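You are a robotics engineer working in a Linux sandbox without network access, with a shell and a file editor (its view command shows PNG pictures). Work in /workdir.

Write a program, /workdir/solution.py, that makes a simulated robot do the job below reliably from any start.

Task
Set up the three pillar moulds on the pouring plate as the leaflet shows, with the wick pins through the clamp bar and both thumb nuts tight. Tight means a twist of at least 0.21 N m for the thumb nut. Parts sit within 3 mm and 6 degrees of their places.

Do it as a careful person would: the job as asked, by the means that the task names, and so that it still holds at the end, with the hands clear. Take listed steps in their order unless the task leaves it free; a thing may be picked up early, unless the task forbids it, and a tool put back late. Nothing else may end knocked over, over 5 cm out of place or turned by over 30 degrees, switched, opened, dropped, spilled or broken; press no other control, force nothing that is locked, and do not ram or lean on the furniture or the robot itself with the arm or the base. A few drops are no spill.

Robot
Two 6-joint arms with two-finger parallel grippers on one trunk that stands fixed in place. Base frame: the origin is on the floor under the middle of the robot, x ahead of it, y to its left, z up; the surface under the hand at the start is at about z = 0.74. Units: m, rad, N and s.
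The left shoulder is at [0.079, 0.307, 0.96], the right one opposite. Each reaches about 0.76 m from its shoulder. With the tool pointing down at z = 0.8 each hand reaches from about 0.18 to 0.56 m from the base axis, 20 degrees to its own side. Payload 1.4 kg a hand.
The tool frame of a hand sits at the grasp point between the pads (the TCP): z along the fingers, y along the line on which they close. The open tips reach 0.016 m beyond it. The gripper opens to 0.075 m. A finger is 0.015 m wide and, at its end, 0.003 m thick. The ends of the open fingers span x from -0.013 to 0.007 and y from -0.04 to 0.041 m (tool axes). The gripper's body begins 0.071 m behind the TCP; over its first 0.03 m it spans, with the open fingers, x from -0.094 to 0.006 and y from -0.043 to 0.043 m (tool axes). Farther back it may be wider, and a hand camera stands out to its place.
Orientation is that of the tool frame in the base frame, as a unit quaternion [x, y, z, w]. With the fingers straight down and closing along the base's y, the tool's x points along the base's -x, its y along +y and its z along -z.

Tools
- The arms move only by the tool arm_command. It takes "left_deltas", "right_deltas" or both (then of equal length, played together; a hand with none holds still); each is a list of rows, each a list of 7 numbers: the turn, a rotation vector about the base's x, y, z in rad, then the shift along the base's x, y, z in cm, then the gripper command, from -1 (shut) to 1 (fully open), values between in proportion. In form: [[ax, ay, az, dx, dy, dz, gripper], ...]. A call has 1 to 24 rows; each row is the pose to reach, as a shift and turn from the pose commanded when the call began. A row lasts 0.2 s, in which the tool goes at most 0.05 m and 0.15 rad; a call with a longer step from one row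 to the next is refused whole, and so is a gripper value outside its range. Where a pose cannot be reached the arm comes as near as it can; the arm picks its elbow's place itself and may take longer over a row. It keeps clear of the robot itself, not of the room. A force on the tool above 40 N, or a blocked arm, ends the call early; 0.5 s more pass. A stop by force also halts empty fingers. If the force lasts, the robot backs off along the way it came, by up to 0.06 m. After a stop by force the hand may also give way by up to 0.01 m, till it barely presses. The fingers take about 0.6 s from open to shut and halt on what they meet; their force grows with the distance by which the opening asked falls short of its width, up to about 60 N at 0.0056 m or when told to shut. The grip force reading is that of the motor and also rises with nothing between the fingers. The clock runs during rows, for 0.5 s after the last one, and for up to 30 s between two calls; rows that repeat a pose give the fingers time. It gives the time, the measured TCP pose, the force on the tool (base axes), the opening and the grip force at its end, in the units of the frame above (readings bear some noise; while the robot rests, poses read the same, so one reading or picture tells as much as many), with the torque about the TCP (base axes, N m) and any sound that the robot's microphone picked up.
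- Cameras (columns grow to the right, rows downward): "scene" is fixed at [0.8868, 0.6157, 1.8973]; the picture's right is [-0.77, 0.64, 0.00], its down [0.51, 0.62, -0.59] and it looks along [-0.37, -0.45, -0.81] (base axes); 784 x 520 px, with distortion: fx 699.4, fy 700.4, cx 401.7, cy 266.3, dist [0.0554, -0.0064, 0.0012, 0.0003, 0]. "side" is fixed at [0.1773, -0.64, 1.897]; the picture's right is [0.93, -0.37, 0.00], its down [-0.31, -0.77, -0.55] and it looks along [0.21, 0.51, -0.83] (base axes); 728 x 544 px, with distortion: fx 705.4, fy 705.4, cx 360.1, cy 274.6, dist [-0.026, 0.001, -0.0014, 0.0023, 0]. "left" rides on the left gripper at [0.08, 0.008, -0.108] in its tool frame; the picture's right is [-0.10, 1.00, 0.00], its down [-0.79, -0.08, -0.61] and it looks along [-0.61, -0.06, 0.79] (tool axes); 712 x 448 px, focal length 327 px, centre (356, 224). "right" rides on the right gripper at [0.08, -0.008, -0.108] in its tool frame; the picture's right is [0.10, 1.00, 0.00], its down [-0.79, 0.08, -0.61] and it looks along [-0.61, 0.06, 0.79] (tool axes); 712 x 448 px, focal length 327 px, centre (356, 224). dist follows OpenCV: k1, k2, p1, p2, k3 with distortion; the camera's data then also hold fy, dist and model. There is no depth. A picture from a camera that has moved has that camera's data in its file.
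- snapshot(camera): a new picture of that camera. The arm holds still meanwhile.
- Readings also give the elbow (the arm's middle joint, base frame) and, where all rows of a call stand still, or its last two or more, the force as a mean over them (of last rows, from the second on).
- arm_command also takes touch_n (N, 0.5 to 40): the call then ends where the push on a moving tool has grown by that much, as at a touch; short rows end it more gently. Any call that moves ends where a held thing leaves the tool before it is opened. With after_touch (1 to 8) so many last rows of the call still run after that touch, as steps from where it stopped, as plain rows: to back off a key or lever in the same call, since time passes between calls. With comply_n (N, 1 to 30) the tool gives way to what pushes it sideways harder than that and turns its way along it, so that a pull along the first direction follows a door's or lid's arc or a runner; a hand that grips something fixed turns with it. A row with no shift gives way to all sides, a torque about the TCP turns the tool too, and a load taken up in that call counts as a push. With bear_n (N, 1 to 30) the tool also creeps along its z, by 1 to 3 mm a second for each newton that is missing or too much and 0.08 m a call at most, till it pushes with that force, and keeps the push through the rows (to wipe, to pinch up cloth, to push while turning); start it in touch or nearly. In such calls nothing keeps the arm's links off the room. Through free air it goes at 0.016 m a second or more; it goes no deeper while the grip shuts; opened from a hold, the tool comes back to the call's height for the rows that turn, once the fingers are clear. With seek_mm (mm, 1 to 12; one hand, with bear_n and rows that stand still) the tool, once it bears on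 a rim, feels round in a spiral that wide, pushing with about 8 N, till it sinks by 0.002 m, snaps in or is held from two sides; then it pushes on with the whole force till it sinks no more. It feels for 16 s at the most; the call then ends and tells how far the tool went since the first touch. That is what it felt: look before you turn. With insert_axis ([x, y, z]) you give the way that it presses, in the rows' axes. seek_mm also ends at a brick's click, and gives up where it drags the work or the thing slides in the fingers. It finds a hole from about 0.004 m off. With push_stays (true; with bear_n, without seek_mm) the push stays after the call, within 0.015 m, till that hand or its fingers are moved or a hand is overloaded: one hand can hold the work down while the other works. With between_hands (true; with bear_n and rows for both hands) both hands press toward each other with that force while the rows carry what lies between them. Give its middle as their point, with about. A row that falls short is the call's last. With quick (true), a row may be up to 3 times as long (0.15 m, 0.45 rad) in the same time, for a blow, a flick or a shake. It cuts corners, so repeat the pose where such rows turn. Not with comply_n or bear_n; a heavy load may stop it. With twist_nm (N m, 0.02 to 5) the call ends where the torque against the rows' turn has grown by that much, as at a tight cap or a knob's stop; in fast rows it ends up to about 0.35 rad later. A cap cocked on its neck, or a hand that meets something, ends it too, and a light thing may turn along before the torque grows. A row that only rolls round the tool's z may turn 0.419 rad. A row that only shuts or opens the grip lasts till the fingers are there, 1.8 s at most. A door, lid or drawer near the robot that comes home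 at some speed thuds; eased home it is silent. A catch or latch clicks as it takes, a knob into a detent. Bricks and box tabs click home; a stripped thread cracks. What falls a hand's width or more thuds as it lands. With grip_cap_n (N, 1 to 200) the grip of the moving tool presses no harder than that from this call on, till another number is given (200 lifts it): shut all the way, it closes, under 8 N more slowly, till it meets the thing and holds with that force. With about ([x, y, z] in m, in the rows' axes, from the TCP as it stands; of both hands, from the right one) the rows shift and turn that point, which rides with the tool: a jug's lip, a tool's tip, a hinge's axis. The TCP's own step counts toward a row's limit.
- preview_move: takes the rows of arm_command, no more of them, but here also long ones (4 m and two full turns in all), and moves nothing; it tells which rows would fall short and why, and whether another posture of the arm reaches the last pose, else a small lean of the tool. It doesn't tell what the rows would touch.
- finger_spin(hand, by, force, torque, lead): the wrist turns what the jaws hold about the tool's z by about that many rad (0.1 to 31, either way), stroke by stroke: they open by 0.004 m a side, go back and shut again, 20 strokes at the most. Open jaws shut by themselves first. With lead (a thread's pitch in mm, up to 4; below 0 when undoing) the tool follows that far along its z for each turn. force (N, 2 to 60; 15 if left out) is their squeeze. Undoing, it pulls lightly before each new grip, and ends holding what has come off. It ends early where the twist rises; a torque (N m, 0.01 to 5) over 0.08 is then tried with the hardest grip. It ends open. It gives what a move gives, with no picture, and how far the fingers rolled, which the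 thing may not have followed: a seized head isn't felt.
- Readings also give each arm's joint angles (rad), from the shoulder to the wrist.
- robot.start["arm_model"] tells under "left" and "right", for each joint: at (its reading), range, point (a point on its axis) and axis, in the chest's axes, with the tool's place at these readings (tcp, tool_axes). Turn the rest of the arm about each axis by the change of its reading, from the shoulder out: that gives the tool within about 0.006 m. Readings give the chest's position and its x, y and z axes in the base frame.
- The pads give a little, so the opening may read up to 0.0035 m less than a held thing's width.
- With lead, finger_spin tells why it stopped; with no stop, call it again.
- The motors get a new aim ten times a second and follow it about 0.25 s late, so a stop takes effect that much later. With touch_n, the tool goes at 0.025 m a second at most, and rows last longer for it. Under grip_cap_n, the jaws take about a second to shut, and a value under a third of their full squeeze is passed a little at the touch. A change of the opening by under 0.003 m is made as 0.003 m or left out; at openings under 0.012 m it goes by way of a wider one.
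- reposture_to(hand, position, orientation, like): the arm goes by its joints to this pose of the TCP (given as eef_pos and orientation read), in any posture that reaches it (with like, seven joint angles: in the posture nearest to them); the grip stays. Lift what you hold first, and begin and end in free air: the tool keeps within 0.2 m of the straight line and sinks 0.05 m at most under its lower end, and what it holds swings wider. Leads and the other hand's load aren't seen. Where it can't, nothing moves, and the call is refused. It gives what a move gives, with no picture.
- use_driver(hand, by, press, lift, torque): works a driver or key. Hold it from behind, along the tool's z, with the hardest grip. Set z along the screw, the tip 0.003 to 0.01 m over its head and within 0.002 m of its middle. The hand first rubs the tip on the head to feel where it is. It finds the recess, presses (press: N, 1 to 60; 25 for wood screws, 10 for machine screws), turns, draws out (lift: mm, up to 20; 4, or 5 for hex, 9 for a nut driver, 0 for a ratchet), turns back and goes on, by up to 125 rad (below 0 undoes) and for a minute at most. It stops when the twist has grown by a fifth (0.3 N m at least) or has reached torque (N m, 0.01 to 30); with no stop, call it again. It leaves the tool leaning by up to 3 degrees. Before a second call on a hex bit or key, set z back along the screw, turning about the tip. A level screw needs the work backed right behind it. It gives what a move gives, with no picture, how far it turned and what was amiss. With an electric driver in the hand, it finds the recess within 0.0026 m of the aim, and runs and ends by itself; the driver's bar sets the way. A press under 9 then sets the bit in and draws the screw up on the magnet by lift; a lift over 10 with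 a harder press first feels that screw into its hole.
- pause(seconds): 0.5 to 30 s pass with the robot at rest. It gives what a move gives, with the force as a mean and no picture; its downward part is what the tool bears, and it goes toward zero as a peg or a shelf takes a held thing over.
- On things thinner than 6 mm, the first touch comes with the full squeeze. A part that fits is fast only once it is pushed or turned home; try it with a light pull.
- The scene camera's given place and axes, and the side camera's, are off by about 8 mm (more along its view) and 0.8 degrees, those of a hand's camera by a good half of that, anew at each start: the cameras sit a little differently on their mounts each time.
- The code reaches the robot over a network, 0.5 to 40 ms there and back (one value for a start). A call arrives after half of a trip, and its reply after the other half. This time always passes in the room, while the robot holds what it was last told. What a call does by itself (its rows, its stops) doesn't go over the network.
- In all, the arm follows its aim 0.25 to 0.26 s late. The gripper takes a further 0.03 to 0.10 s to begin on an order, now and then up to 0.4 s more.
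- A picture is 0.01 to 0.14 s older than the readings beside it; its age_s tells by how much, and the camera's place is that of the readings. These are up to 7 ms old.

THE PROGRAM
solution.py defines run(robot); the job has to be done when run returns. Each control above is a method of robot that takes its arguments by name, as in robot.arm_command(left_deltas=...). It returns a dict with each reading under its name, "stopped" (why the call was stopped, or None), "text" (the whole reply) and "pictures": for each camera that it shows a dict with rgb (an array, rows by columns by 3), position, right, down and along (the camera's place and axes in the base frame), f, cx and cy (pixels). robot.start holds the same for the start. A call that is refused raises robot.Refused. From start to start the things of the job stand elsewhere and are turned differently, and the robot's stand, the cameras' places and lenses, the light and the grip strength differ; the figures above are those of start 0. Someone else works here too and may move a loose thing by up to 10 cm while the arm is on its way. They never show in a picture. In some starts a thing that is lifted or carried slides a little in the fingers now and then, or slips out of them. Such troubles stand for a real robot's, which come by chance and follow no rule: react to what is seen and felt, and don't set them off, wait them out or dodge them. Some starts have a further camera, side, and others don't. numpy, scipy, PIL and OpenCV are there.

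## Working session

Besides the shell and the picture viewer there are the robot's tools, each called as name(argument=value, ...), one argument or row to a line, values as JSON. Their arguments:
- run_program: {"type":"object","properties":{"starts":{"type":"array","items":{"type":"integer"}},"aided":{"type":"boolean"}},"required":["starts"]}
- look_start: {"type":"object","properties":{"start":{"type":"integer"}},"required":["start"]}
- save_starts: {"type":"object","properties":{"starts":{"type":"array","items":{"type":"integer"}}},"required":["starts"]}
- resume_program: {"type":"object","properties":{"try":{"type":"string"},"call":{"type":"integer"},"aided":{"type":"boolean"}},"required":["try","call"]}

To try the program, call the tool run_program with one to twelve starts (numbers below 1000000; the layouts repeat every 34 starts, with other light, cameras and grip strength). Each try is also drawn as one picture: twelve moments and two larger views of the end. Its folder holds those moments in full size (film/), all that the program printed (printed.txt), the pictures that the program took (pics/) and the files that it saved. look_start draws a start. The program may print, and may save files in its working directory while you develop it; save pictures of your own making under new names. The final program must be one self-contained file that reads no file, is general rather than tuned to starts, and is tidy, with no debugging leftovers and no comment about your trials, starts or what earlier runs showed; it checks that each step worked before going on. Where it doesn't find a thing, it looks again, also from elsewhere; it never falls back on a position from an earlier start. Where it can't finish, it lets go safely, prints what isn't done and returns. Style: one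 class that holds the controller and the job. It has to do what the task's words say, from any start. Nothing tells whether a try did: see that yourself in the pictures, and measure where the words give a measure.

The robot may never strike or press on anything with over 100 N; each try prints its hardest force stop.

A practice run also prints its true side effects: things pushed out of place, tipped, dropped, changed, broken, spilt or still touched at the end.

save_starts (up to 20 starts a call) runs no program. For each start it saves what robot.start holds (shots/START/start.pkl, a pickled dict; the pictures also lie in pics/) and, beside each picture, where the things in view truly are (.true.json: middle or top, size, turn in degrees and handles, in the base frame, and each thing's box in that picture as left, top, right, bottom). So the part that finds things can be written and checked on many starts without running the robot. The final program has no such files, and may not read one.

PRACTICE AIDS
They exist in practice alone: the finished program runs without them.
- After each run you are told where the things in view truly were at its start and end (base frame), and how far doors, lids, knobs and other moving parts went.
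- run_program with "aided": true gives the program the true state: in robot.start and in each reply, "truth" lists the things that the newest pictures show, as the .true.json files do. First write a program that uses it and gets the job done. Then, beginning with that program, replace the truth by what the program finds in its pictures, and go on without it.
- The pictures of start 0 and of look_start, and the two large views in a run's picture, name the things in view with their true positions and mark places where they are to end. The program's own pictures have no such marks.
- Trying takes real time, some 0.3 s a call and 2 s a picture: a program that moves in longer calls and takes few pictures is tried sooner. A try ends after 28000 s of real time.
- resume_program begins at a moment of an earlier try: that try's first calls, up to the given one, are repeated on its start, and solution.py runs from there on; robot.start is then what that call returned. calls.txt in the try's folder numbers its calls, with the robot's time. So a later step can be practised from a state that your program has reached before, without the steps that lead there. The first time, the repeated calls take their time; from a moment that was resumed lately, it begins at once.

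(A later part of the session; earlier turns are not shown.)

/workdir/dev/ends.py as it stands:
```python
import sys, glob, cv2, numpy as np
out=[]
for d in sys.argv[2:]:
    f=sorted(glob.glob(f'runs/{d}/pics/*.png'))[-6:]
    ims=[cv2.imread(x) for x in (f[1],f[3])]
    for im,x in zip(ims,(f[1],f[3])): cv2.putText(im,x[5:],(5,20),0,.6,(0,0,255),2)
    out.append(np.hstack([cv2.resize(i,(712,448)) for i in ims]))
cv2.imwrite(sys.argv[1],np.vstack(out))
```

```bash
cd /workdir && cat src/a_head.py
```

```text
"""Sets up the pillar mould rack: seals, wick pins, tubes, clamp bar, collars and thumb nuts.

Lengths are in mm, angles in rad, poses are 4 x 4 matrices. The hand cameras measure each part by
fitting its edges. One Kalman filter holds the parts' poses together with the errors of the arms
and of the camera mounts, so every picture also calibrates the arm that took it.
"""
from contextlib import suppress
from functools import cache, partial
from itertools import product
from types import SimpleNamespace as Record

import cv2
import numpy as np
from scipy.ndimage import gaussian_filter1d
from scipy.sparse.csgraph import dijkstra
from scipy.spatial import ConvexHull, KDTree
from scipy.spatial.transform import Rotation

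HANDS = ('left', 'right')
JOINTS = [0, 1, 3, 4, 5, 6]             # the six real joints among the seven readings
FRICTION = np.array([4, 8, 6, 4, 6, 4]) / 1000      # by how much each joint trails its command
STIFFNESS = np.array([80, 80, 80, 10, 10, 10])      # of the joints, in N m per rad
DEG = np.pi / 180
BOARD = 751.                            # the height of the work board
BOARD_MIDDLE, BOARD_HALF = np.array([[0, -60], [380, 160]])      # its extent, in the frame of the plate as it is found
OPEN = 75.
POCKETS = {'hexagon': (6, 26, -78), 'round': (0, 28, 0), 'square': (4, 24, 78)}   # sides, half width, place
STUDS = (-130, 130)
STUD_TOP = 142.5
CLAMPED = 130.                          # the height of a tight nut over the board
# height: of the seat, catches: the heights above it where the part meets a guide, over: from where it comes down,
# aside: from where the seat is first seen, feel: by how many degrees it is rocked to find its guides,
# force: that pushes it home, rock: whether it is rocked meanwhile, short and lean: by how many mm and degrees it may stay off
SEATS = {name: Record(**dict(zip(('height', 'catches', 'over', 'aside', 'feel', 'force', 'rock', 'short', 'lean'), numbers)))
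         for name, numbers in dict(seal=(12, [5], 22, 0, 0, 4, 1, 1.6, 2.5), pin=(24, [8], 35, 0, 0, 5, 0, 2, 6),
                                   tube=(24, [8], 118, -45, 0, 10, 1, 2, 3), bar=(109, [33.5, 23], 48, -45, 1.2, 7, 0, 2, 2),
                                   collar=(121, [21.5], 38, 0, 0, 0, 0, 3, 4), nut=(135, [7.5], 25, 0, 0, 6, 0, 5.8, 4)).items()}
NEEDED = {'plate': 1, 'wick pin': 3, 'clamp bar': 1, 'collar': 2, 'thumb nut': 2,
          **{f'{form} {part}': 1 for form in POCKETS for part in ('seal', 'tube')}}
FINGER_OUTLINE = np.array([[-36.9, .3, -28.5], [-14, -.7, -.1], [-5.7, -.7, 8.7], [-2.1, -.2, 14.6], [5.7, .1, 14.6],
                           [7.8, 1.7, 13.1], [8.8, 4.7, -8.9], [9.6, 6.7, -19.7], [9.2, 20.8, -52]])
GOOD, SURE = .72, .9                    # how clearly a part's edges show, against the camera's usual
FAINT = .1                              # by how much the edges of the dark plate and the rubber seals may show less
GLARE = .025                            # the share by which a pin's mirroring foot may mislead about its distance
HUES = {'round seal': 178, 'hexagon seal': 27, 'square seal': 340, 'clamp bar': 18, 'thumb nut': 43}
TRUNK = np.array([[1, 0, 0, 163], [0, 1, 0, 420], [0, -1, 0, 420], [0, 0, 1, 852.]])
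LEAFLET = np.array([[0, -1, 0, -145], [0, 0, 1, 290.]])      # the space behind the plate, in the plate's frame
LANE = np.array([[0, -110, 0.]])        # a point of the board in front of the plate, in the plate's frame
STEP, FINE = 7.5 * DEG, 4 * DEG         # by how much a loose and a snug nut are turned in a row
SNUG, TIGHT = .15, .33                  # torques in N m, the second with a margin for the joints' friction
TILTS = np.arange(0, 61, 10) * DEG      # of the fingers against a part's axis
ANY_TILT = np.arange(-140, 141, 10) * DEG
BACK = 70.                              # how far the hand stands back from a part to look at it
PAD = np.array([2.3, 0, 11])             # the point of the tool frame that is put on a part's axis


def require(condition, trouble):
    if not condition:
        raise RuntimeError(trouble)


def seen(thing):
    return thing.score is not None and thing.score > GOOD


def kind(name):
    return name.split()[-1]


def covers(upper, lower):
    """Whether one part that is set keeps an earlier one in its place."""
    order = list(SEATS)
    return (order.index(kind(upper.name)) > order.index(kind(lower.name))
            and (abs(upper.T[0, 3] - lower.T[0, 3]) < 5 or 'clamp bar' in (upper.name, lower.name)))


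def pose(place=(0, 0, 0), turn=None, yaw=0.):
    T = twist([*place, 0, 0, yaw])
    if turn is not None:
        T[:3, :3] = turn
    return T


def twist(x):
    """The pose, or poses, for rows of a shift and a rotation vector."""
    x = np.array(x, float)
    T = np.tile(np.eye(4), x.shape[:-1] + (1, 1))
    T[..., :3, :3] = Rotation.from_rotvec(x[..., 3:]).as_matrix()
    T[..., :3, 3] = x[..., :3]
    return T


def inv(T):
    return np.linalg.inv(T)


def put(T, points):
    return points @ np.swapaxes(T[..., :3, :3], -1, -2) + T[..., None, :3, 3]


def shifted(T, by):
    return pose(by) @ T


def gap(A, B):
    """The shift and the rotation vector that lead from pose A to pose B, in the outer frame's axes."""
    turn = Rotation.from_matrix(B[..., :3, :3] @ np.swapaxes(A[..., :3, :3], -1, -2))
    return np.concatenate([B[..., :3, 3] - A[..., :3, 3], turn.as_rotvec()], -1)


def moved(T, by):
    """The inverse of gap: T shifted and turned about its own origin."""
    return pose(T[:3, 3] + by[:3], Rotation.from_rotvec(by[3:]).as_matrix() @ T[:3, :3])


def skew(v):
    return np.array([[0, -v[2], v[1]], [v[2], 0, -v[0]], [-v[1], v[0], 0]])


def adjoint(T):
    R = T[:3, :3]
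    return np.block([[R, skew(T[:3, 3]) @ R], [np.zeros((3, 3)), R]])


def spread(across, up, tilt, turn):
    """A pose covariance from standard deviations in mm and degrees."""
    return np.diag(np.square([across, across, up, tilt * DEG, tilt * DEG, turn * DEG]))


def pointing(tilt, yaw):
    """The tool's orientation with the fingers tilted from straight down toward the heading yaw."""
    return Rotation.from_euler('ZY', [yaw, np.pi - tilt]).as_matrix()


def grip(shape, tilt):
    """The tool's pose in the frame of a part that it holds, with the fingers closing along the part's y."""
    T = pose(turn=pointing(tilt, 0)) @ pose(-PAD)
    return shifted(T, [0, 0, shape.tips - put(T, gripper(0).cloud[:8])[:, 2].min()])


def resample(curve, steps, shares):
    """The points of a curve at shares of its length, which is the sum of the steps between its points."""
    length = np.r_[0, np.cumsum(steps + 1e-6)]
    return np.transpose([np.interp(shares * length[-1], length, column) for column in curve.T])


def flip(shape):
    return twist([*2 * shape.middle, np.pi, 0, 0])


def alike(shape):
    """The moves that leave a part as it is."""
    count = shape.sides or 24
    turns = twist(np.outer(np.arange(count) * 2 * np.pi / count, np.eye(6)[5]))
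    return np.vstack([turns, turns @ flip(shape)]) if shape.flips else turns


def lying(shape, yaw, lean, roll):
    """The pose of a part that leans toward the heading yaw, with its middle over the origin and its lowest point level with it."""
    T = pose(turn=Rotation.from_euler('ZYZ', [yaw, lean, roll]).as_matrix()) @ pose(-shape.middle)
    return shifted(T, [0, 0, -put(T, shape.cloud)[:, 2].min()])


def toppled(shape, W):
    """The pose in which a part comes to rest, upright or on its side, that is let go on the board at the pose W."""
    lean = np.arccos(min(W[2, 2], 1))
    fall = shape.leans[0] * (lean > 1) - lean
    W = moved(W, np.r_[0, 0, 0, np.cross([0, 0, 1], W[:3, 2]) * fall / max(np.sin(lean), 1e-3)])
    return shifted(W, [0, 0, BOARD - put(W, shape.cloud)[:, 2].min()])


def heading(T):
    return np.arctan2(T[1, 0], T[0, 0])


def upright(T):
    """The pose of a part that stands on the board under T."""
    return pose([*T[:2, 3], BOARD], yaw=heading(T))


def flats(sides):
    angle = (np.arange(sides or 24) + (sides == 6) / 2) * 2 * np.pi / (sides or 24)
    return np.c_[np.cos(angle), np.sin(angle)]


def corners(sides, half, x):
    N, h = flats(sides), np.resize(half, sides)
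    return np.array([np.linalg.solve(N[[i - 1, i]], h[[i - 1, i]]) for i in range(sides)]) + [x, 0]


def line(a, b, step):
    """Samples of an edge: rows of a point, the edge's direction and the length that the sample stands for."""
    a, b = np.array(a, float), np.array(b, float)
    length = np.linalg.norm(b - a)
    n = max(2, int(length / step))
    return np.c_[a + (np.arange(n)[:, None] + .5) / n * (b - a), np.tile([*(b - a) / length, length / n], (n, 1))]


def ring(sides, half, z, x=0, step=2.):
    if sides:
        C = np.c_[corners(sides, half, x), np.full(sides, z)]
        return np.vstack([line(C[i - 1], C[i], step) for i in range(sides)])
    n = max(12, int(2 * np.pi * half / step))
    c, s = np.cos(np.arange(n) * 2 * np.pi / n), np.sin(np.arange(n) * 2 * np.pi / n)
    return np.c_[x + half * c, half * s, np.full(n, z), -s, c, 0 * c, np.full(n, 2 * np.pi * half / n)]


def prism(sides, half, z0, z1, x=0):
    """The faces of an upright prism: rows of the outward normal and the offset."""
    N = flats(sides)
    return np.vstack([np.c_[N, np.zeros(len(N)), np.resize(half, len(N)) + N[:, 0] * x], [0, 0, 1, z1], [0, 0, -1, -z0]])


def model(rings, walls, solids, soft=False, flips=False, holds=((0, 0, 0, 0, 0),), leans=(0, 16, 32), stages=(), **facts):
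    """A part's look and bulk. Its origin is the middle of its underside.

    rings: level edges (sides, half width, z, x), walls: (sides, half width, z0, z1, x),
    solids: a wall's numbers and the half width and floor of a hole in it, or None,
    flips: whether both its ends are alike, holds: where the fingers may take it (x, y, z, roll and turn in degrees),
    leans: by how many degrees it may lean after a fall, first as it lies on its side,
    stages: at which leans it may be put down, where one move does not stand it up.
    """
    edges = [ring(*r, step=2. if np.max(r[1]) < 100 else 5.) for r in rings]
    edges += [line([*c, z0], [*c, z1], 2.) for sides, half, z0, z1, x in walls if sides for c in corners(sides, half, x)]
    bodies = [(prism(*s[:5]), s[5] and prism(s[0], s[5][0], s[5][1], s[3] + 1, s[4])) for s in solids]
    cloud = np.vstack([ring(sides, half, z, x, 9.)[::6 if np.max(half) < 5 else 1, :3] for sides, half, z0, z1, x, _ in solids
                       for z in np.linspace(z0, z1, 2 + int((z1 - z0) / (5 if np.max(half) < 5 else 20)))])
    middle = (cloud.min(0) + cloud.max(0)) / 2
    return Record(edges=np.vstack(edges), rods=[w[1:] for w in walls if not w[0]], bodies=bodies, cloud=cloud,
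                  feet=np.array([[x, 0, 0.] for x in np.array([-1, 1]) * (cloud[:, 0].max() if facts['sides'] else 0)]),
                  holds=[pose(hold[:3], Rotation.from_euler('XZ', hold[3:], degrees=True).as_matrix()) for hold in holds],
                  soft=soft, flips=flips, leans=np.array(leans) * DEG, stages=np.array(stages) * DEG,
                  middle=middle, radius=np.linalg.norm(cloud - middle, axis=1).max(), **facts)


def kit():
    """The models of the parts.

    sides: symmetry (0 is round), width: across the grip, tips: the fingertips' height in the grip,
    tone: points that show the part's colour.
    """
    parts = {}
    rings, walls = [(4, (149.6, 44.6), .5, 0), (4, (149.6, 44.6), 11.6, 0)], []
    solids = [(4, (149.8, 44.8), 0, 12, 0, None)]
    for form, (n, a, x) in POCKETS.items():
        rim, boss = a + .45 + 3.15 * (np.cos(np.pi / n) if n else 1), a - 5.9
        rings += [(n, rim, 12, x), (n, rim, 16.9, x), (n, a + .45, 15.5, x), (n, a + .45, 12, x)]
        solids += [(n, rim, 12, 15.5, x, (a + .45, 0)), (n, rim, 15.5, 17, x, (a + 1.8, 0))]
        parts[form + ' seal'] = model(
            [(n, half, z, 0) for half, z in ((a, .8), (a, 11.7), (boss, 12), (boss, 18.4), (boss - 1.5, 20), (13.65, 20),
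                                             (12.45, 18.8), (12.45, 12))],
            [(n, a, .8, 11.7, 0), (n, boss, 12, 18.4, 0)],
            [(n, a, .8, 11.7, 0, None), (n, boss, 11.7, 18.4, 0, (12.45, 12)), (n, boss - 1.5, 18.4, 20, 0, (13.65, 12))],
            sides=n, width=2 * boss, tips=12.9, soft=True, tone=ring(n, a - 3, 12)[:, :3])
        parts[form + ' tube'] = model(
            [(n, a - 3, 0, 0), (n, a - 3, 85, 0), (n, a - 5.5, 84.8, 0)], [(n, a - 3, 0, 85, 0)],
            [(n, a - 3, 0, 85, 0, (a - 5.5, -1))], sides=n, width=2 * a - 6, tips=54, flips=True, leans=(90, 76, 58, 40, 20, 0),
            stages=[90], tone=ring(n, a - 3, 60)[:, :3])
    for x in STUDS:
        rings += [(0, 3.9, 12, x), (0, 2.9, STUD_TOP, x)]
        walls += [(0, 3.95, 12, 140, x)]
        solids += [(0, 4, 12, 140.5, x, None), (0, 2.9, 140.5, STUD_TOP, x, None)]
    parts['plate'] = model(rings, walls, solids, sides=1, width=60, tips=3, holds=[(0, 59, 0, 0, 90)],
                           tone=line([-145, 38, 12], [145, 38, 12], 9)[:, :3])
    parts['wick pin'] = model([(0, 11.8, .2, 0), (0, 12, 4.4, 0)], [(0, 1.5, 4.4, 107, 0)],
                              [(0, 12, 0, 4.4, 0, None), (0, 1.5, 4.4, 108, 0, None)],
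                              sides=0, width=3, tips=42, holds=[(0, 0, z, 0, 0) for z in (0, -14, 14, 30, 48)],
                              leans=(96, 110, 84, 66, 44, 20, 0), stages=[96], tone=ring(0, 7, 4.4)[:, :3])
    parts['clamp bar'] = model(
        [(4, (150, 11), 0, 0), (4, (150, 11), 12, 0)] + [(0, 4.55, 12, x) for x in STUDS]
        + [(0, 2.8, 12, x) for _, _, x in POCKETS.values()], [(4, (150, 11), 0, 12, 0)], [(4, (150, 11), 0, 12, 0, None)],
        sides=2, width=22, tips=2, holds=[(x, 0, 0, 0, 0) for x in (0, -30, 30)] + [(0, -1, 6, -90, turn) for turn in (0, 180)],
        leans=(90, 0, 35), stages=[50], tone=line([-145, 7, 12], [145, 7, 12], 9)[:, :3])
    parts['collar'] = model([(0, 11, .2, 0), (0, 11, 9, 0), (0, 4.4, 8.1, 0)], [(0, 11, 0, 9, 0)],
                            [(0, 11, 0, 8.1, 0, (4.4, -1)), (0, 11, 8.1, 9, 0, (5.5, -1))],
                            sides=0, width=22, tips=1.5, leans=(90, 0, 16, 32), stages=(35, 90), tone=ring(0, 8, 9)[:, :3])
    parts['thumb nut'] = model(
        [(0, half, z, 0) for half, z in ((14.7, 4), (14.7, 14), (13.7, 15.1), (4.3, 15), (9.3, 0), (9.3, 4), (4, 0))],
        [(0, 14.7, 4, 14, 0)], [(0, 9.3, 0, 4, 0, None), (0, 14.7, 4, 14, 0, None), (0, 13.7, 14, 15, 0, None)],
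        sides=0, width=29, tips=3, leans=(90, 180, 0, 16, 32), stages=(30, 102), tone=ring(0, 10, 10)[:, :3])
    return parts


def squeezed(shape, ratio):
    """The model of a soft part that the fingers have narrowed along its y."""
    def narrow(faces):
        faces = faces / [1, ratio, 1, 1]
        return faces / np.linalg.norm(faces[:, :3], axis=1)[:, None]

    edges = shape.edges * [1, ratio, 1, 1, ratio, 1, 1]
    edges[:, 3:6] /= np.linalg.norm(edges[:, 3:6], axis=1)[:, None]
    bodies = [(narrow(body), None if hole is None else narrow(hole)) for body, hole in shape.bodies]
    return Record(**{**vars(shape), 'edges': edges, 'rods': [], 'bodies': bodies})


@cache
def gripper(opening):
    """The hand in its tool frame as convex bodies: the fingers, the body, the wrist and the camera."""
    def slab(*rows):
        return [(x, y, z) for z, x0, x1, y0, y1 in rows for x in (x0, x1) for y in (y0, y1)]

    knee = (-19, -32, 10, 0, 8)
    finger = [slab((14.6, -2.2, 5.8, 0, 2.5), (11, -5, 8, 0, 3.3), knee),
              slab(knee, (-42, -60, 10, 0, 18), (-54, -95, 10, 0, 24), (-71, -95, 10, 0, 25))]
    pieces = [(np.array(p) + [0, opening / 2, 0]) * [1, side, 1] for side in (-1, 1) for p in finger]
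    pieces += [slab((-62, -94, 7, -43, 43), (-110, -94, 7, -43, 43)), slab((-110, -80, -8, -36, 36), (-205, -80, -8, -36, 36)),
               slab((-105, 0, 70, -12, 12), (-128, 0, 70, -12, 12)),
               slab((-97, 90, 91, -22, 22), (-118, 66, 109, -22, 22), (-139, 84, 85, -22, 22))]
    faces = [np.unique(ConvexHull(p).equations.round(6), axis=0) * [1, 1, 1, -1] for p in pieces]
    edges = np.vstack([line(*(FINGER_OUTLINE[i:i + 2] + [0, opening / 2, 0]) * [1, side, 1], 2.)
                       for side in (-1, 1) for i in range(len(FINGER_OUTLINE) - 1)])
    return Record(faces=faces, bodies=[(f + [0, 0, 0, 1.2], None) for f in faces[:5]], cloud=np.vstack(pieces), edges=edges,
                  rods=[], middle=np.array([-40., 0, -45]), radius=120.)


def apart(bodies, clouds):
    """The least distance from any of the convex bodies, for each cloud of points."""
    faces = np.vstack(bodies).astype(np.float32)
    starts = np.cumsum([0] + [len(body) for body in bodies[:-1]])
    return np.array([np.maximum.reduceat(faces[:, :3] @ cloud.T.astype(np.float32) - faces[:, 3:], starts).min(initial=99)
                     for cloud in clouds])


def carried(T, faces):
    """The faces of a body that has been moved to the pose T."""
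    normals = faces[:, :3] @ T[:3, :3].T
    return np.c_[normals, faces[:, 3] + normals @ T[:3, 3]]


def crossing(faces, grow, points, eye):
    """The stretch of each line of sight, from its point (0) to the eye (1), that lies inside a convex body."""
    a = points @ faces[:, :3].T - faces[:, 3] - grow
    d = faces[:, :3] @ eye - faces[:, 3] - grow - a
    t = -a / np.where(np.abs(d) < 1e-9, 1e-9, d)
    return np.where(d <= -1e-9, t, 0).max(1), np.where(d > -1e-9, t, 1).min(1)


def hidden(shape, points, eye):
    result = np.zeros(len(points), bool)
    for body, hole in shape.bodies:
        enter, leave = crossing(body, -.3, points, eye)
        hit = leave > enter
        if hole is not None and hit.any():
            first, last = crossing(hole, .3, points[hit], eye)
            hit[hit] = (first > enter[hit] + 1e-6) | (last < leave[hit] - 1e-6)
        result |= hit
    return result
```

run_program(
  starts=[182,183,184,185,186,187,188,189,190,191,192,193],
  aided=false,
)

```text
start 182: the program ran to its end; ended at 1074 s after 611 calls; force stops 0; side effects: none; picture: runs/083_start182/film.png
truly, at the start (base frame, m): pouring plate middle [0.41, 0.125, 0.822], turned -91.0 degrees; hexagon seal middle [0.355, 0.356, 0.761], turned -91.0 degrees; wick pin middle [0.456, 0.444, 0.805], turned -91.0 degrees; hexagon mould tube middle [0.246, -0.102, 0.793], turned -91.0 degrees; round seal middle [0.255, 0.357, 0.761], turned -91.0 degrees; wick pin middle [0.356, 0.446, 0.805], turned -91.0 degrees; round mould tube middle [0.446, -0.106, 0.793], turned -91.0 degrees; square seal middle [0.455, 0.354, 0.761], turned -91.0 degrees; wick pin middle [0.256, 0.447, 0.805], turned -91.0 degrees; square mould tube middle [0.346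, -0.104, 0.793], turned -91.0 degrees; clamp bar middle [0.307, 0.099, 0.757], turned 91.0 degrees; nylon collar middle [0.245, -0.192, 0.755], turned -91.0 degrees; nylon collar middle [0.31, -0.194, 0.755], turned -91.0 degrees; thumb nut middle [0.38, -0.195, 0.758], turned -91.0 degrees; thumb nut middle [0.45, -0.196, 0.758], turned -91.0 degrees; lavender pane middle [0.503, 0.62, 0.807], turned -90.0 degrees
truly, at the end (base frame, m): pouring plate middle [0.41, 0.125, 0.822], turned -91.0 degrees; hexagon seal middle [0.412, 0.203, 0.773], turned -151.0 degrees; wick pin middle [0.408, 0.048, 0.829], turned -85.0 degrees; hexagon mould tube middle [0.412, 0.203, 0.817], turned -92.0 degrees; round seal middle [0.409, 0.125, 0.773], turned -156.0 degrees; wick pin middle [0.41, 0.125, 0.829], turned -169.0 degrees; round mould tube middle [0.409, 0.126, 0.817], turned -87.0 degrees; square seal middle [0.408, 0.048, 0.773], turned -91.0 degrees; wick pin middle [0.412, 0.203, 0.829], turned -169.0 degrees; square mould tube middle [0.408, 0.048, 0.817], turned -92.0 degrees; clamp bar middle [0.41, 0.126, 0.866], turned 89.0 degrees; nylon collar middle [0.414, 0.255, 0.876], turned 144.0 degrees; nylon collar middle [0.407, -0.005, 0.876], turned -103.0 degrees; thumb nut middle [0.413, 0.255, 0.888], turned -31.0 degrees; thumb nut middle [0.407, -0.005, 0.888], turned -69.0 degrees; lavender pane middle [0.503, 0.62, 0.807], turned -90.0 degrees

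start 183: the program ran to its end; ended at 993 s after 552 calls; force stops 0; side effects: none; picture: runs/083_start183/film.png
truly, at the start (base frame, m): pouring plate middle [0.408, 0.23, 0.822], turned -90.0 degrees; hexagon seal middle [0.348, 0.46, 0.761], turned -90.0 degrees; wick pin middle [0.448, 0.55, 0.805], turned -90.0 degrees; hexagon mould tube middle [0.248, 0.0, 0.793], turned -90.0 degrees; round seal middle [0.248, 0.46, 0.761], turned -90.0 degrees; wick pin middle [0.348, 0.55, 0.805], turned -90.0 degrees; round mould tube middle [0.448, 0.0, 0.793], turned -90.0 degrees; square seal middle [0.448, 0.46, 0.761], turned -90.0 degrees; wick pin middle [0.248, 0.55, 0.805], turned -90.0 degrees; square mould tube middle [0.348, 0.0, 0.793], turned -90.0 degrees; clamp bar middle [0.258, 0.23, 0.757], turned -90.0 degrees; nylon collar middle [0.248, -0.09, 0.755], turned -90.0 degrees; nylon collar middle [0.313, -0.09, 0.755], turned -90.0 degrees; thumb nut middle [0.383, -0.09, 0.758], turned -90.0 degrees; thumb nut middle [0.453, -0.09, 0.758], turned -90.0 degrees; pillar mould work board middle [0.348, 0.23, 0.745], turned -90.0 degrees
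truly, at the end (base frame, m): pouring plate middle [0.408, 0.231, 0.822], turned -90.0 degrees; hexagon seal middle [0.408, 0.309, 0.773], turned -150.0 degrees; wick pin middle [0.407, 0.154, 0.829], turned -162.0 degrees; hexagon mould tube middle [0.408, 0.308, 0.817], turned -90.0 degrees; round seal middle [0.407, 0.23, 0.773], turned -92.0 degrees; wick pin middle [0.407, 0.23, 0.829], turned -146.0 degrees; round mould tube middle [0.406, 0.23, 0.817], turned -71.0 degrees; square seal middle [0.407, 0.153, 0.773], turned -90.0 degrees; wick pin middle [0.408, 0.309, 0.829], turned -174.0 degrees; square mould tube middle [0.407, 0.153, 0.817], turned -91.0 degrees; clamp bar middle [0.408, 0.231, 0.866], turned -90.0 degrees; nylon collar middle [0.409, 0.36, 0.876], turned 56.0 degrees; nylon collar middle [0.408, 0.1, 0.876], turned -50.0 degrees; thumb nut middle [0.408, 0.361, 0.888], turned -38.0 degrees; thumb nut middle [0.408, 0.101, 0.888], turned -65.0 degrees; pillar mould work board middle [0.348, 0.23, 0.745], turned -90.0 degrees

start 184: the program ran to its end; ended at 1122 s after 640 calls; force stops 0; side effects: none; picture: runs/083_start184/film.png
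truly, at the start (base frame, m): pouring plate middle [0.563, 0.041, 0.822], turned -91.0 degrees; hexagon seal middle [0.507, 0.272, 0.761], turned -91.0 degrees; wick pin middle [0.609, 0.36, 0.805], turned -91.0 degrees; hexagon mould tube middle [0.398, -0.186, 0.793], turned -91.0 degrees; round seal middle [0.407, 0.274, 0.761], turned -91.0 degrees; wick pin middle [0.509, 0.362, 0.805], turned -91.0 degrees; round mould tube middle [0.598, -0.19, 0.793], turned -91.0 degrees; square seal middle [0.607, 0.27, 0.761], turned -91.0 degrees; wick pin middle [0.409, 0.364, 0.805], turned -91.0 degrees; square mould tube middle [0.498, -0.188, 0.793], turned -91.0 degrees; clamp bar middle [0.413, 0.044, 0.757], turned -91.0 degrees; nylon collar middle [0.397, -0.276, 0.755], turned -91.0 degrees; nylon collar middle [0.462, -0.277, 0.755], turned -91.0 degrees; thumb nut middle [0.532, -0.278, 0.758], turned -91.0 degrees; thumb nut middle [0.602, -0.28, 0.758], turned -91.0 degrees; lavender pane middle [0.653, 0.57, 0.807], turned -90.0 degrees
truly, at the end (base frame, m): pouring plate middle [0.517, 0.041, 0.822], turned -89.0 degrees; hexagon seal middle [0.516, 0.119, 0.773], turned -90.0 degrees; wick pin middle [0.518, -0.037, 0.829], turned -125.0 degrees; hexagon mould tube middle [0.516, 0.118, 0.817], turned -31.0 degrees; round seal middle [0.517, 0.041, 0.773], turned -95.0 degrees; wick pin middle [0.517, 0.041, 0.829], turned -129.0 degrees; round mould tube middle [0.517, 0.04, 0.817], turned -84.0 degrees; square seal middle [0.518, -0.037, 0.773], turned -90.0 degrees; wick pin middle [0.516, 0.119, 0.829], turned -160.0 degrees; square mould tube middle [0.518, -0.037, 0.817], turned -90.0 degrees; clamp bar middle [0.517, 0.041, 0.866],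 turned -89.0 degrees; nylon collar middle [0.515, 0.17, 0.876], turned -50.0 degrees; nylon collar middle [0.519, -0.089, 0.876], turned -65.0 degrees; thumb nut middle [0.515, 0.171, 0.888], turned -65.0 degrees; thumb nut middle [0.519, -0.089, 0.888], turned -43.0 degrees

start 185: the program ran to its end; ended at 1163 s after 638 calls; force stops 0; side effects: none; picture: runs/083_start185/film.png
truly, at the start (base frame, m): pouring plate middle [0.565, 0.198, 0.822], turned -93.0 degrees; hexagon seal middle [0.515, 0.431, 0.761], turned -93.0 degrees; wick pin middle [0.619, 0.516, 0.805], turned -93.0 degrees; hexagon mould tube middle [0.395, -0.024, 0.793], turned -93.0 degrees; round seal middle [0.415, 0.435, 0.761], turned -93.0 degrees; wick pin middle [0.519, 0.521, 0.805], turned -93.0 degrees; round mould tube middle [0.594, -0.033, 0.793], turned -93.0 degrees; square seal middle [0.615, 0.426, 0.761], turned -93.0 degrees; wick pin middle [0.419, 0.525, 0.805], turned -93.0 degrees; square mould tube middle [0.494, -0.029, 0.793], turned -93.0 degrees; clamp bar middle [0.415, 0.205, 0.757], turned -93.0 degrees; nylon collar middle [0.391, -0.114, 0.755], turned -93.0 degrees; nylon collar middle [0.455, -0.117, 0.755], turned -93.0 degrees; thumb nut middle [0.525, -0.12, 0.758], turned -93.0 degrees; thumb nut middle [0.595, -0.123, 0.758], turned -93.0 degrees; pillar mould work board middle [0.505, 0.201, 0.745], turned -93.0 degrees
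truly, at the end (base frame, m): pouring plate middle [0.501, 0.202, 0.822], turned -92.0 degrees; hexagon seal middle [0.503, 0.28, 0.773], turned -92.0 degrees; wick pin middle [0.498, 0.124, 0.829], turned -126.0 degrees; hexagon mould tube middle [0.503, 0.28, 0.817], turned -92.0 degrees; round seal middle [0.501, 0.203, 0.773], turned -67.0 degrees; wick pin middle [0.501, 0.203, 0.829], turned -147.0 degrees; round mould tube middle [0.501, 0.202, 0.817], turned -85.0 degrees; square seal middle [0.498, 0.124, 0.773], turned -92.0 degrees; wick pin middle [0.503, 0.279, 0.829], turned -172.0 degrees; square mould tube middle [0.498, 0.124, 0.817], turned -92.0 degrees; clamp bar middle [0.501, 0.202, 0.866], turned 88.0 degrees; nylon collar middle [0.506, 0.331, 0.876], turned -38.0 degrees; nylon collar middle [0.497, 0.072, 0.876], turned -74.0 degrees; thumb nut middle [0.505, 0.332, 0.888], turned -103.0 degrees; thumb nut middle [0.497, 0.072, 0.888], turned -71.0 degrees

start 186: the program ran to its end; ended at 1118 s after 641 calls; force stops 0; side effects: none; picture: runs/083_start186/film.png
truly, at the start (base frame, m): pouring plate middle [0.552, 0.281, 0.822], turned -89.0 degrees; hexagon seal middle [0.486, 0.509, 0.761], turned -89.0 degrees; wick pin middle [0.584, 0.602, 0.805], turned -89.0 degrees; hexagon mould tube middle [0.398, 0.047, 0.793], turned -89.0 degrees; round seal middle [0.386, 0.506, 0.761], turned -89.0 degrees; wick pin middle [0.484, 0.599, 0.805], turned -89.0 degrees; round mould tube middle [0.598, 0.052, 0.793], turned -89.0 degrees; square seal middle [0.586, 0.512, 0.761], turned -89.0 degrees; wick pin middle [0.384, 0.596, 0.805], turned -89.0 degrees; square mould tube middle [0.498, 0.049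, 0.793], turned -89.0 degrees; clamp bar middle [0.43, 0.312, 0.757], turned -84.0 degrees; nylon collar middle [0.401, -0.043, 0.755], turned -89.0 degrees; nylon collar middle [0.465, -0.042, 0.755], turned -89.0 degrees; thumb nut middle [0.535, -0.04, 0.758], turned -89.0 degrees; thumb nut middle [0.605, -0.038, 0.758], turned -89.0 degrees; pillar mould work board middle [0.492, 0.279, 0.745], turned -89.0 degrees
truly, at the end (base frame, m): pouring plate middle [0.499, 0.281, 0.822], turned -89.0 degrees; hexagon seal middle [0.497, 0.359, 0.773], turned -89.0 degrees; wick pin middle [0.501, 0.203, 0.829], turned -123.0 degrees; hexagon mould tube middle [0.497, 0.359, 0.817], turned -90.0 degrees; round seal middle [0.499, 0.28, 0.773], turned 160.0 degrees; wick pin middle [0.498, 0.28, 0.829], turned -108.0 degrees; round mould tube middle [0.498, 0.28, 0.817], turned -70.0 degrees; square seal middle [0.501, 0.203, 0.773], turned -89.0 degrees; wick pin middle [0.497, 0.359, 0.829], turned 177.0 degrees; square mould tube middle [0.501, 0.203, 0.817], turned -89.0 degrees; clamp bar middle [0.499, 0.281, 0.866], turned -89.0 degrees; nylon collar middle [0.496, 0.411, 0.876], turned -27.0 degrees; nylon collar middle [0.501, 0.152, 0.876], turned -59.0 degrees; thumb nut middle [0.495, 0.411, 0.888], turned -42.0 degrees; thumb nut middle [0.502, 0.151, 0.888], turned -56.0 degrees; pillar mould work board middle [0.492, 0.279, 0.745], turned -89.0 degrees

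start 187: the program ran to its end; ended at 1118 s after 668 calls; force stops 0; side effects: none; picture: runs/083_start187/film.png
truly, at the start (base frame, m): pouring plate middle [0.553, 0.274, 0.822], turned -90.0 degrees; hexagon seal middle [0.491, 0.504, 0.761], turned -90.0 degrees; wick pin middle [0.59, 0.595, 0.805], turned -90.0 degrees; hexagon mould tube middle [0.394, 0.043, 0.793], turned -90.0 degrees; round seal middle [0.391, 0.503, 0.761], turned -90.0 degrees; wick pin middle [0.49, 0.594, 0.805], turned -90.0 degrees; round mould tube middle [0.594, 0.045, 0.793], turned -90.0 degrees; square seal middle [0.591, 0.505, 0.761], turned -90.0 degrees; wick pin middle [0.39, 0.593, 0.805], turned -90.0 degrees; square mould tube middle [0.494, 0.044, 0.793], turned -90.0 degrees; clamp bar middle [0.466, 0.279, 0.757], turned 91.0 degrees; nylon collar middle [0.395, -0.047, 0.755], turned -90.0 degrees; nylon collar middle [0.46, -0.046, 0.755], turned -90.0 degrees; thumb nut middle [0.53, -0.046, 0.758], turned -90.0 degrees; thumb nut middle [0.6, -0.045, 0.758], turned -90.0 degrees; pillar mould work board middle [0.493, 0.274, 0.745], turned -90.0 degrees
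truly, at the end (base frame, m): pouring plate middle [0.523, 0.275, 0.822], turned -90.0 degrees; hexagon seal middle [0.523, 0.354, 0.773], turned -90.0 degrees; wick pin middle [0.522, 0.198, 0.829], turned -126.0 degrees; hexagon mould tube middle [0.523, 0.354, 0.817], turned -90.0 degrees; round seal middle [0.522, 0.276, 0.773], turned -65.0 degrees; wick pin middle [0.522, 0.275, 0.829], turned -130.0 degrees; round mould tube middle [0.522, 0.275, 0.817], turned -65.0 degrees; square seal middle [0.523, 0.197, 0.773], turned -90.0 degrees; wick pin middle [0.523, 0.354, 0.829], turned 176.0 degrees; square mould tube middle [0.523, 0.197, 0.817], turned -91.0 degrees; clamp bar middle [0.523, 0.275, 0.866], turned -90.0 degrees; nylon collar middle [0.524, 0.405, 0.876], turned -20.0 degrees; nylon collar middle [0.522, 0.146, 0.876], turned -55.0 degrees; thumb nut middle [0.523, 0.405, 0.888], turned -76.0 degrees; thumb nut middle [0.523, 0.145, 0.888], turned -54.0 degrees; pillar mould work board middle [0.493, 0.274, 0.745], turned -90.0 degrees

start 188: the program ran to its end; ended at 1052 s after 626 calls; force stops 0; side effects: none; picture: runs/083_start188/film.png
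truly, at the start (base frame, m): pouring plate middle [0.51, 0.275, 0.822], turned -89.0 degrees; hexagon seal middle [0.448, 0.504, 0.761], turned -89.0 degrees; wick pin middle [0.547, 0.595, 0.805], turned -89.0 degrees; hexagon mould tube middle [0.352, 0.044, 0.793], turned -89.0 degrees; round seal middle [0.348, 0.504, 0.761], turned -89.0 degrees; wick pin middle [0.447, 0.594, 0.805], turned -89.0 degrees; round mould tube middle [0.552, 0.045, 0.793], turned -89.0 degrees; square seal middle [0.548, 0.505, 0.761], turned -89.0 degrees; wick pin middle [0.347, 0.594, 0.805], turned -89.0 degrees; square mould tube middle [0.452, 0.044, 0.793], turned -89.0 degrees; clamp bar middle [0.365, 0.229, 0.757], turned 60.0 degrees; nylon collar middle [0.353, -0.046, 0.755], turned -89.0 degrees; nylon collar middle [0.418, -0.046, 0.755], turned -89.0 degrees; thumb nut middle [0.488, -0.045, 0.758], turned -89.0 degrees; thumb nut middle [0.558, -0.045, 0.758], turned -89.0 degrees; pillar mould work board middle [0.45, 0.274, 0.745], turned -89.0 degrees
truly, at the end (base frame, m): pouring plate middle [0.509, 0.275, 0.822], turned -90.0 degrees; hexagon seal middle [0.509, 0.354, 0.773], turned -150.0 degrees; wick pin middle [0.509, 0.198, 0.829], turned -135.0 degrees; hexagon mould tube middle [0.509, 0.354, 0.817], turned -150.0 degrees; round seal middle [0.508, 0.275, 0.773], turned -170.0 degrees; wick pin middle [0.508, 0.275, 0.829], turned -130.0 degrees; round mould tube middle [0.509, 0.276, 0.817], turned -59.0 degrees; square seal middle [0.509, 0.198, 0.773], turned -90.0 degrees; wick pin middle [0.509, 0.354, 0.829], turned 170.0 degrees; square mould tube middle [0.509, 0.198, 0.817], turned -91.0 degrees; clamp bar middle [0.509, 0.276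, 0.866], turned -90.0 degrees; nylon collar middle [0.509, 0.405, 0.876], turned -21.0 degrees; nylon collar middle [0.509, 0.146, 0.876], turned -61.0 degrees; thumb nut middle [0.509, 0.405, 0.888], turned -59.0 degrees; thumb nut middle [0.509, 0.145, 0.888], turned -55.0 degrees; pillar mould work board middle [0.45, 0.275, 0.745], turned -89.0 degrees

start 189: the program ran to its end; ended at 1077 s after 597 calls; force stops 0; side effects: none; picture: runs/083_start189/film.png
truly, at the start (base frame, m): pouring plate middle [0.5, 0.187, 0.822], turned -88.0 degrees; hexagon seal middle [0.432, 0.415, 0.761], turned -88.0 degrees; wick pin middle [0.529, 0.508, 0.805], turned -88.0 degrees; hexagon mould tube middle [0.347, -0.048, 0.793], turned -88.0 degrees; round seal middle [0.332, 0.412, 0.761], turned -88.0 degrees; wick pin middle [0.429, 0.505, 0.805], turned -88.0 degrees; round mould tube middle [0.547, -0.041, 0.793], turned -88.0 degrees; square seal middle [0.532, 0.419, 0.761], turned -88.0 degrees; wick pin middle [0.329, 0.502, 0.805], turned -88.0 degrees; square mould tube middle [0.447, -0.045, 0.793], turned -88.0 degrees; clamp bar middle [0.371, 0.149, 0.757], turned -92.0 degrees; nylon collar middle [0.35, -0.138, 0.755], turned -88.0 degrees; nylon collar middle [0.415, -0.136, 0.755], turned -88.0 degrees; thumb nut middle [0.485, -0.133, 0.758], turned -88.0 degrees; thumb nut middle [0.555, -0.131, 0.758], turned -88.0 degrees; pillar mould work board middle [0.44, 0.185, 0.745], turned -88.0 degrees
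truly, at the end (base frame, m): pouring plate middle [0.5, 0.187, 0.822], turned -88.0 degrees; hexagon seal middle [0.497, 0.265, 0.773], turned -148.0 degrees; wick pin middle [0.502, 0.109, 0.829], turned -135.0 degrees; hexagon mould tube middle [0.497, 0.265, 0.817], turned -89.0 degrees; round seal middle [0.499, 0.188, 0.773], turned -71.0 degrees; wick pin middle [0.499, 0.187, 0.829], turned -144.0 degrees; round mould tube middle [0.499, 0.188, 0.817], turned -69.0 degrees; square seal middle [0.502, 0.109, 0.773], turned -88.0 degrees; wick pin middle [0.497, 0.265, 0.829], turned 160.0 degrees; square mould tube middle [0.503, 0.109, 0.817], turned -89.0 degrees; clamp bar middle [0.5, 0.187, 0.866], turned 92.0 degrees; nylon collar middle [0.496, 0.317, 0.876], turned -37.0 degrees; nylon collar middle [0.503, 0.057, 0.876], turned -58.0 degrees; thumb nut middle [0.495, 0.317, 0.888], turned -93.0 degrees; thumb nut middle [0.504, 0.057, 0.888], turned -37.0 degrees; pillar mould work board middle [0.44, 0.185, 0.745], turned -88.0 degrees

start 190: the program ran to its end; ended at 1152 s after 631 calls; force stops 0; side effects: none; picture: runs/083_start190/film.png
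truly, at the start (base frame, m): pouring plate middle [0.465, 0.139, 0.822], turned -92.0 degrees; hexagon seal middle [0.412, 0.371, 0.761], turned -92.0 degrees; wick pin middle [0.515, 0.458, 0.805], turned -92.0 degrees; hexagon mould tube middle [0.297, -0.085, 0.793], turned -92.0 degrees; round seal middle [0.312, 0.374, 0.761], turned -92.0 degrees; wick pin middle [0.415, 0.461, 0.805], turned -92.0 degrees; round mould tube middle [0.497, -0.092, 0.793], turned -92.0 degrees; square seal middle [0.512, 0.368, 0.761], turned -92.0 degrees; wick pin middle [0.315, 0.464, 0.805], turned -92.0 degrees; square mould tube middle [0.397, -0.089, 0.793], turned -92.0 degrees; clamp bar middle [0.315, 0.144, 0.757], turned -92.0 degrees; nylon collar middle [0.294, -0.175, 0.755], turned -92.0 degrees; nylon collar middle [0.359, -0.178, 0.755], turned -92.0 degrees; thumb nut middle [0.429, -0.18, 0.758], turned -92.0 degrees; thumb nut middle [0.499, -0.182, 0.758], turned -92.0 degrees; pillar mould work board middle [0.405, 0.141, 0.745], turned -92.0 degrees
truly, at the end (base frame, m): pouring plate middle [0.465, 0.139, 0.822], turned -92.0 degrees; hexagon seal middle [0.468, 0.218, 0.773], turned -152.0 degrees; wick pin middle [0.461, 0.061, 0.829], turned -142.0 degrees; hexagon mould tube middle [0.468, 0.218, 0.817], turned -93.0 degrees; round seal middle [0.464, 0.139, 0.773], turned 162.0 degrees; wick pin middle [0.465, 0.139, 0.829], turned -123.0 degrees; round mould tube middle [0.464, 0.14, 0.817], turned -60.0 degrees; square seal middle [0.462, 0.061, 0.773], turned -93.0 degrees; wick pin middle [0.467, 0.218, 0.829], turned 133.0 degrees; square mould tube middle [0.462, 0.061, 0.817], turned -3.0 degrees; clamp bar middle [0.465, 0.14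, 0.866], turned -92.0 degrees; nylon collar middle [0.47, 0.269, 0.876], turned -21.0 degrees; nylon collar middle [0.46, 0.01, 0.876], turned -103.0 degrees; thumb nut middle [0.469, 0.269, 0.888], turned -72.0 degrees; thumb nut middle [0.46, 0.009, 0.888], turned -74.0 degrees; lavender pane middle [0.553, 0.62, 0.807], turned -90.0 degrees

start 191: the program ran to its end; ended at 1117 s after 611 calls; force stops 0; side effects: none; picture: runs/083_start191/film.png
truly, at the start (base frame, m): pouring plate middle [0.455, 0.129, 0.822], turned -89.0 degrees; hexagon seal middle [0.391, 0.358, 0.761], turned -89.0 degrees; wick pin middle [0.49, 0.45, 0.805], turned -89.0 degrees; hexagon mould tube middle [0.3, -0.104, 0.793], turned -89.0 degrees; round seal middle [0.291, 0.356, 0.761], turned -89.0 degrees; wick pin middle [0.39, 0.448, 0.805], turned -89.0 degrees; round mould tube middle [0.5, -0.1, 0.793], turned -89.0 degrees; square seal middle [0.491, 0.36, 0.761], turned -89.0 degrees; wick pin middle [0.29, 0.446, 0.805], turned -89.0 degrees; square mould tube middle [0.4, -0.102, 0.793], turned -89.0 degrees; clamp bar middle [0.305, 0.126, 0.757], turned -89.0 degrees; nylon collar middle [0.301, -0.194, 0.755], turned -89.0 degrees; nylon collar middle [0.366, -0.193, 0.755], turned -89.0 degrees; thumb nut middle [0.436, -0.191, 0.758], turned -89.0 degrees; thumb nut middle [0.506, -0.19, 0.758], turned -89.0 degrees; lavender pane middle [0.553, 0.62, 0.807], turned -90.0 degrees
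truly, at the end (base frame, m): pouring plate middle [0.455, 0.129, 0.822], turned -89.0 degrees; hexagon seal middle [0.454, 0.207, 0.773], turned -150.0 degrees; wick pin middle [0.456, 0.051, 0.829], turned -134.0 degrees; hexagon mould tube middle [0.454, 0.208, 0.817], turned -90.0 degrees; round seal middle [0.455, 0.129, 0.773], turned 161.0 degrees; wick pin middle [0.454, 0.129, 0.829], turned -138.0 degrees; round mould tube middle [0.455, 0.129, 0.817], turned -71.0 degrees; square seal middle [0.456, 0.051, 0.773], turned -89.0 degrees; wick pin middle [0.454, 0.208, 0.829], turned 155.0 degrees; square mould tube middle [0.456, 0.05, 0.817], turned 0.0 degrees; clamp bar middle [0.455, 0.129, 0.866], turned -89.0 degrees; nylon collar middle [0.453, 0.258, 0.876], turned -29.0 degrees; nylon collar middle [0.457, -0.001, 0.876], turned -75.0 degrees; thumb nut middle [0.453, 0.259, 0.888], turned -48.0 degrees; thumb nut middle [0.457, -0.001, 0.888], turned -51.0 degrees; lavender pane middle [0.553, 0.62, 0.807], turned -90.0 degrees

start 192: the program ran to its end; ended at 1111 s after 619 calls; force stops 0; side effects: none; picture: runs/083_start192/film.png
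truly, at the start (base frame, m): pouring plate middle [0.458, 0.139, 0.822], turned -90.0 degrees; hexagon seal middle [0.4, 0.37, 0.761], turned -90.0 degrees; wick pin middle [0.501, 0.459, 0.805], turned -90.0 degrees; hexagon mould tube middle [0.296, -0.089, 0.793], turned -90.0 degrees; round seal middle [0.3, 0.371, 0.761], turned -90.0 degrees; wick pin middle [0.401, 0.46, 0.805], turned -90.0 degrees; round mould tube middle [0.496, -0.091, 0.793], turned -90.0 degrees; square seal middle [0.5, 0.369, 0.761], turned -90.0 degrees; wick pin middle [0.301, 0.461, 0.805], turned -90.0 degrees; square mould tube middle [0.396, -0.09, 0.793], turned -90.0 degrees; clamp bar middle [0.308, 0.14, 0.757], turned -90.0 degrees; nylon collar middle [0.296, -0.179, 0.755], turned -90.0 degrees; nylon collar middle [0.361, -0.18, 0.755], turned -90.0 degrees; thumb nut middle [0.431, -0.18, 0.758], turned -90.0 degrees; thumb nut middle [0.501, -0.181, 0.758], turned -90.0 degrees; lavender pane middle [0.553, 0.62, 0.807], turned -90.0 degrees
truly, at the end (base frame, m): pouring plate middle [0.458, 0.139, 0.822], turned -91.0 degrees; hexagon seal middle [0.459, 0.218, 0.773], turned -150.0 degrees; wick pin middle [0.457, 0.061, 0.829], turned -134.0 degrees; hexagon mould tube middle [0.459, 0.218, 0.817], turned -91.0 degrees; round seal middle [0.457, 0.139, 0.773], turned -179.0 degrees; wick pin middle [0.457, 0.139, 0.829], turned -160.0 degrees; round mould tube middle [0.457, 0.139, 0.817], turned -59.0 degrees; square seal middle [0.458, 0.062, 0.773], turned -91.0 degrees; wick pin middle [0.459, 0.218, 0.829], turned 155.0 degrees; square mould tube middle [0.458, 0.062, 0.817], turned -1.0 degrees; clamp bar middle [0.458, 0.139, 0.866], turned -91.0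 degrees; nylon collar middle [0.46, 0.269, 0.876], turned -20.0 degrees; nylon collar middle [0.456, 0.009, 0.876], turned -71.0 degrees; thumb nut middle [0.459, 0.269, 0.888], turned -70.0 degrees; thumb nut middle [0.457, 0.009, 0.888], turned -39.0 degrees; lavender pane middle [0.553, 0.62, 0.807], turned -90.0 degrees

start 193: the program ran to its end; ended at 1278 s after 728 calls; force stops 0; side effects: none; picture: runs/083_start193/film.png
truly, at the start (base frame, m): pouring plate middle [0.565, 0.295, 0.822], turned -92.0 degrees; hexagon seal middle [0.511, 0.526, 0.761], turned -92.0 degrees; wick pin middle [0.614, 0.613, 0.805], turned -92.0 degrees; hexagon mould tube middle [0.398, 0.069, 0.793], turned -92.0 degrees; round seal middle [0.411, 0.529, 0.761], turned -92.0 degrees; wick pin middle [0.514, 0.616, 0.805], turned -92.0 degrees; round mould tube middle [0.598, 0.063, 0.793], turned -92.0 degrees; square seal middle [0.611, 0.523, 0.761], turned -92.0 degrees; wick pin middle [0.414, 0.619, 0.805], turned -92.0 degrees; square mould tube middle [0.498, 0.066, 0.793], turned -92.0 degrees; clamp bar middle [0.441, 0.269, 0.757], turned -73.0 degrees; nylon collar middle [0.395, -0.021, 0.755], turned -92.0 degrees; nylon collar middle [0.46, -0.023, 0.755], turned -92.0 degrees; thumb nut middle [0.53, -0.025, 0.758], turned -92.0 degrees; thumb nut middle [0.6, -0.027, 0.758], turned -92.0 degrees; pillar mould work board middle [0.505, 0.296, 0.745], turned -92.0 degrees
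truly, at the end (base frame, m): pouring plate middle [0.51, 0.296, 0.822], turned -92.0 degrees; hexagon seal middle [0.513, 0.374, 0.773], turned -93.0 degrees; wick pin middle [0.507, 0.218, 0.829], turned -99.0 degrees; hexagon mould tube middle [0.513, 0.374, 0.817], turned -94.0 degrees; round seal middle [0.511, 0.297, 0.773], turned -69.0 degrees; wick pin middle [0.51, 0.297, 0.829], turned -132.0 degrees; round mould tube middle [0.51, 0.297, 0.817], turned -60.0 degrees; square seal middle [0.507, 0.218, 0.773], turned -93.0 degrees; wick pin middle [0.512, 0.374, 0.829], turned -179.0 degrees; square mould tube middle [0.507, 0.219, 0.817], turned -94.0 degrees; clamp bar middle [0.51, 0.296, 0.866], turned 88.0 degrees; nylon collar middle [0.516, 0.426, 0.876], turned -41.0 degrees; nylon collar middle [0.506, 0.167, 0.876], turned -73.0 degrees; thumb nut middle [0.515, 0.426, 0.888], turned -45.0 degrees; thumb nut middle [0.505, 0.166, 0.888], turned -81.0 degrees; pillar mould work board middle [0.505, 0.296, 0.745], turned -92.0 degrees
```

```bash
cd /workdir && cmp solution.py dev/clean_083.py && echo "solution.py = tested build" && for s in $(seq 182 193); do cmp -s solution.py runs/083_start$s/solution.py && same=same || same=DIFFERENT; echo "$s $same printed: [$(cat runs/083_start$s/printed.txt | cut -c1-200)] $(tail -1 runs/083_start$s/calls.txt)"; done; ls runs/083_start182; python3 dev/ends.py v/ends.png runs/083_start1{82,83,84,85,86,87,88,89,90,91,92,93} && echo made
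```

```text
solution.py = tested build
182 same printed: [] 611 1073.7 s arm_command
183 same printed: [] 552 992.7 s arm_command
184 same printed: [] 640 1121.8 s arm_command
185 same printed: [] 638 1163.5 s arm_command
186 same printed: [] 641 1118.1 s arm_command
187 same printed: [] 668 1117.8 s arm_command
188 same printed: [] 626 1052.2 s arm_command
189 same printed: [] 597 1077.5 s arm_command
190 same printed: [] 631 1152.4 s arm_command
191 same printed: [] 611 1117.3 s arm_command
192 same printed: [] 619 1111.0 s arm_command
193 same printed: [] 728 1277.8 s arm_command
calls.txt
film
film.png
pics
printed.txt
solution.pyTraceback (most recent call last):
  File "/workdir/dev/ends.py", line 5, in <module>
    ims=[cv2.imread(x) for x in (f[1],f[3])]
                                 ~^^^
IndexError: list index out of range
```

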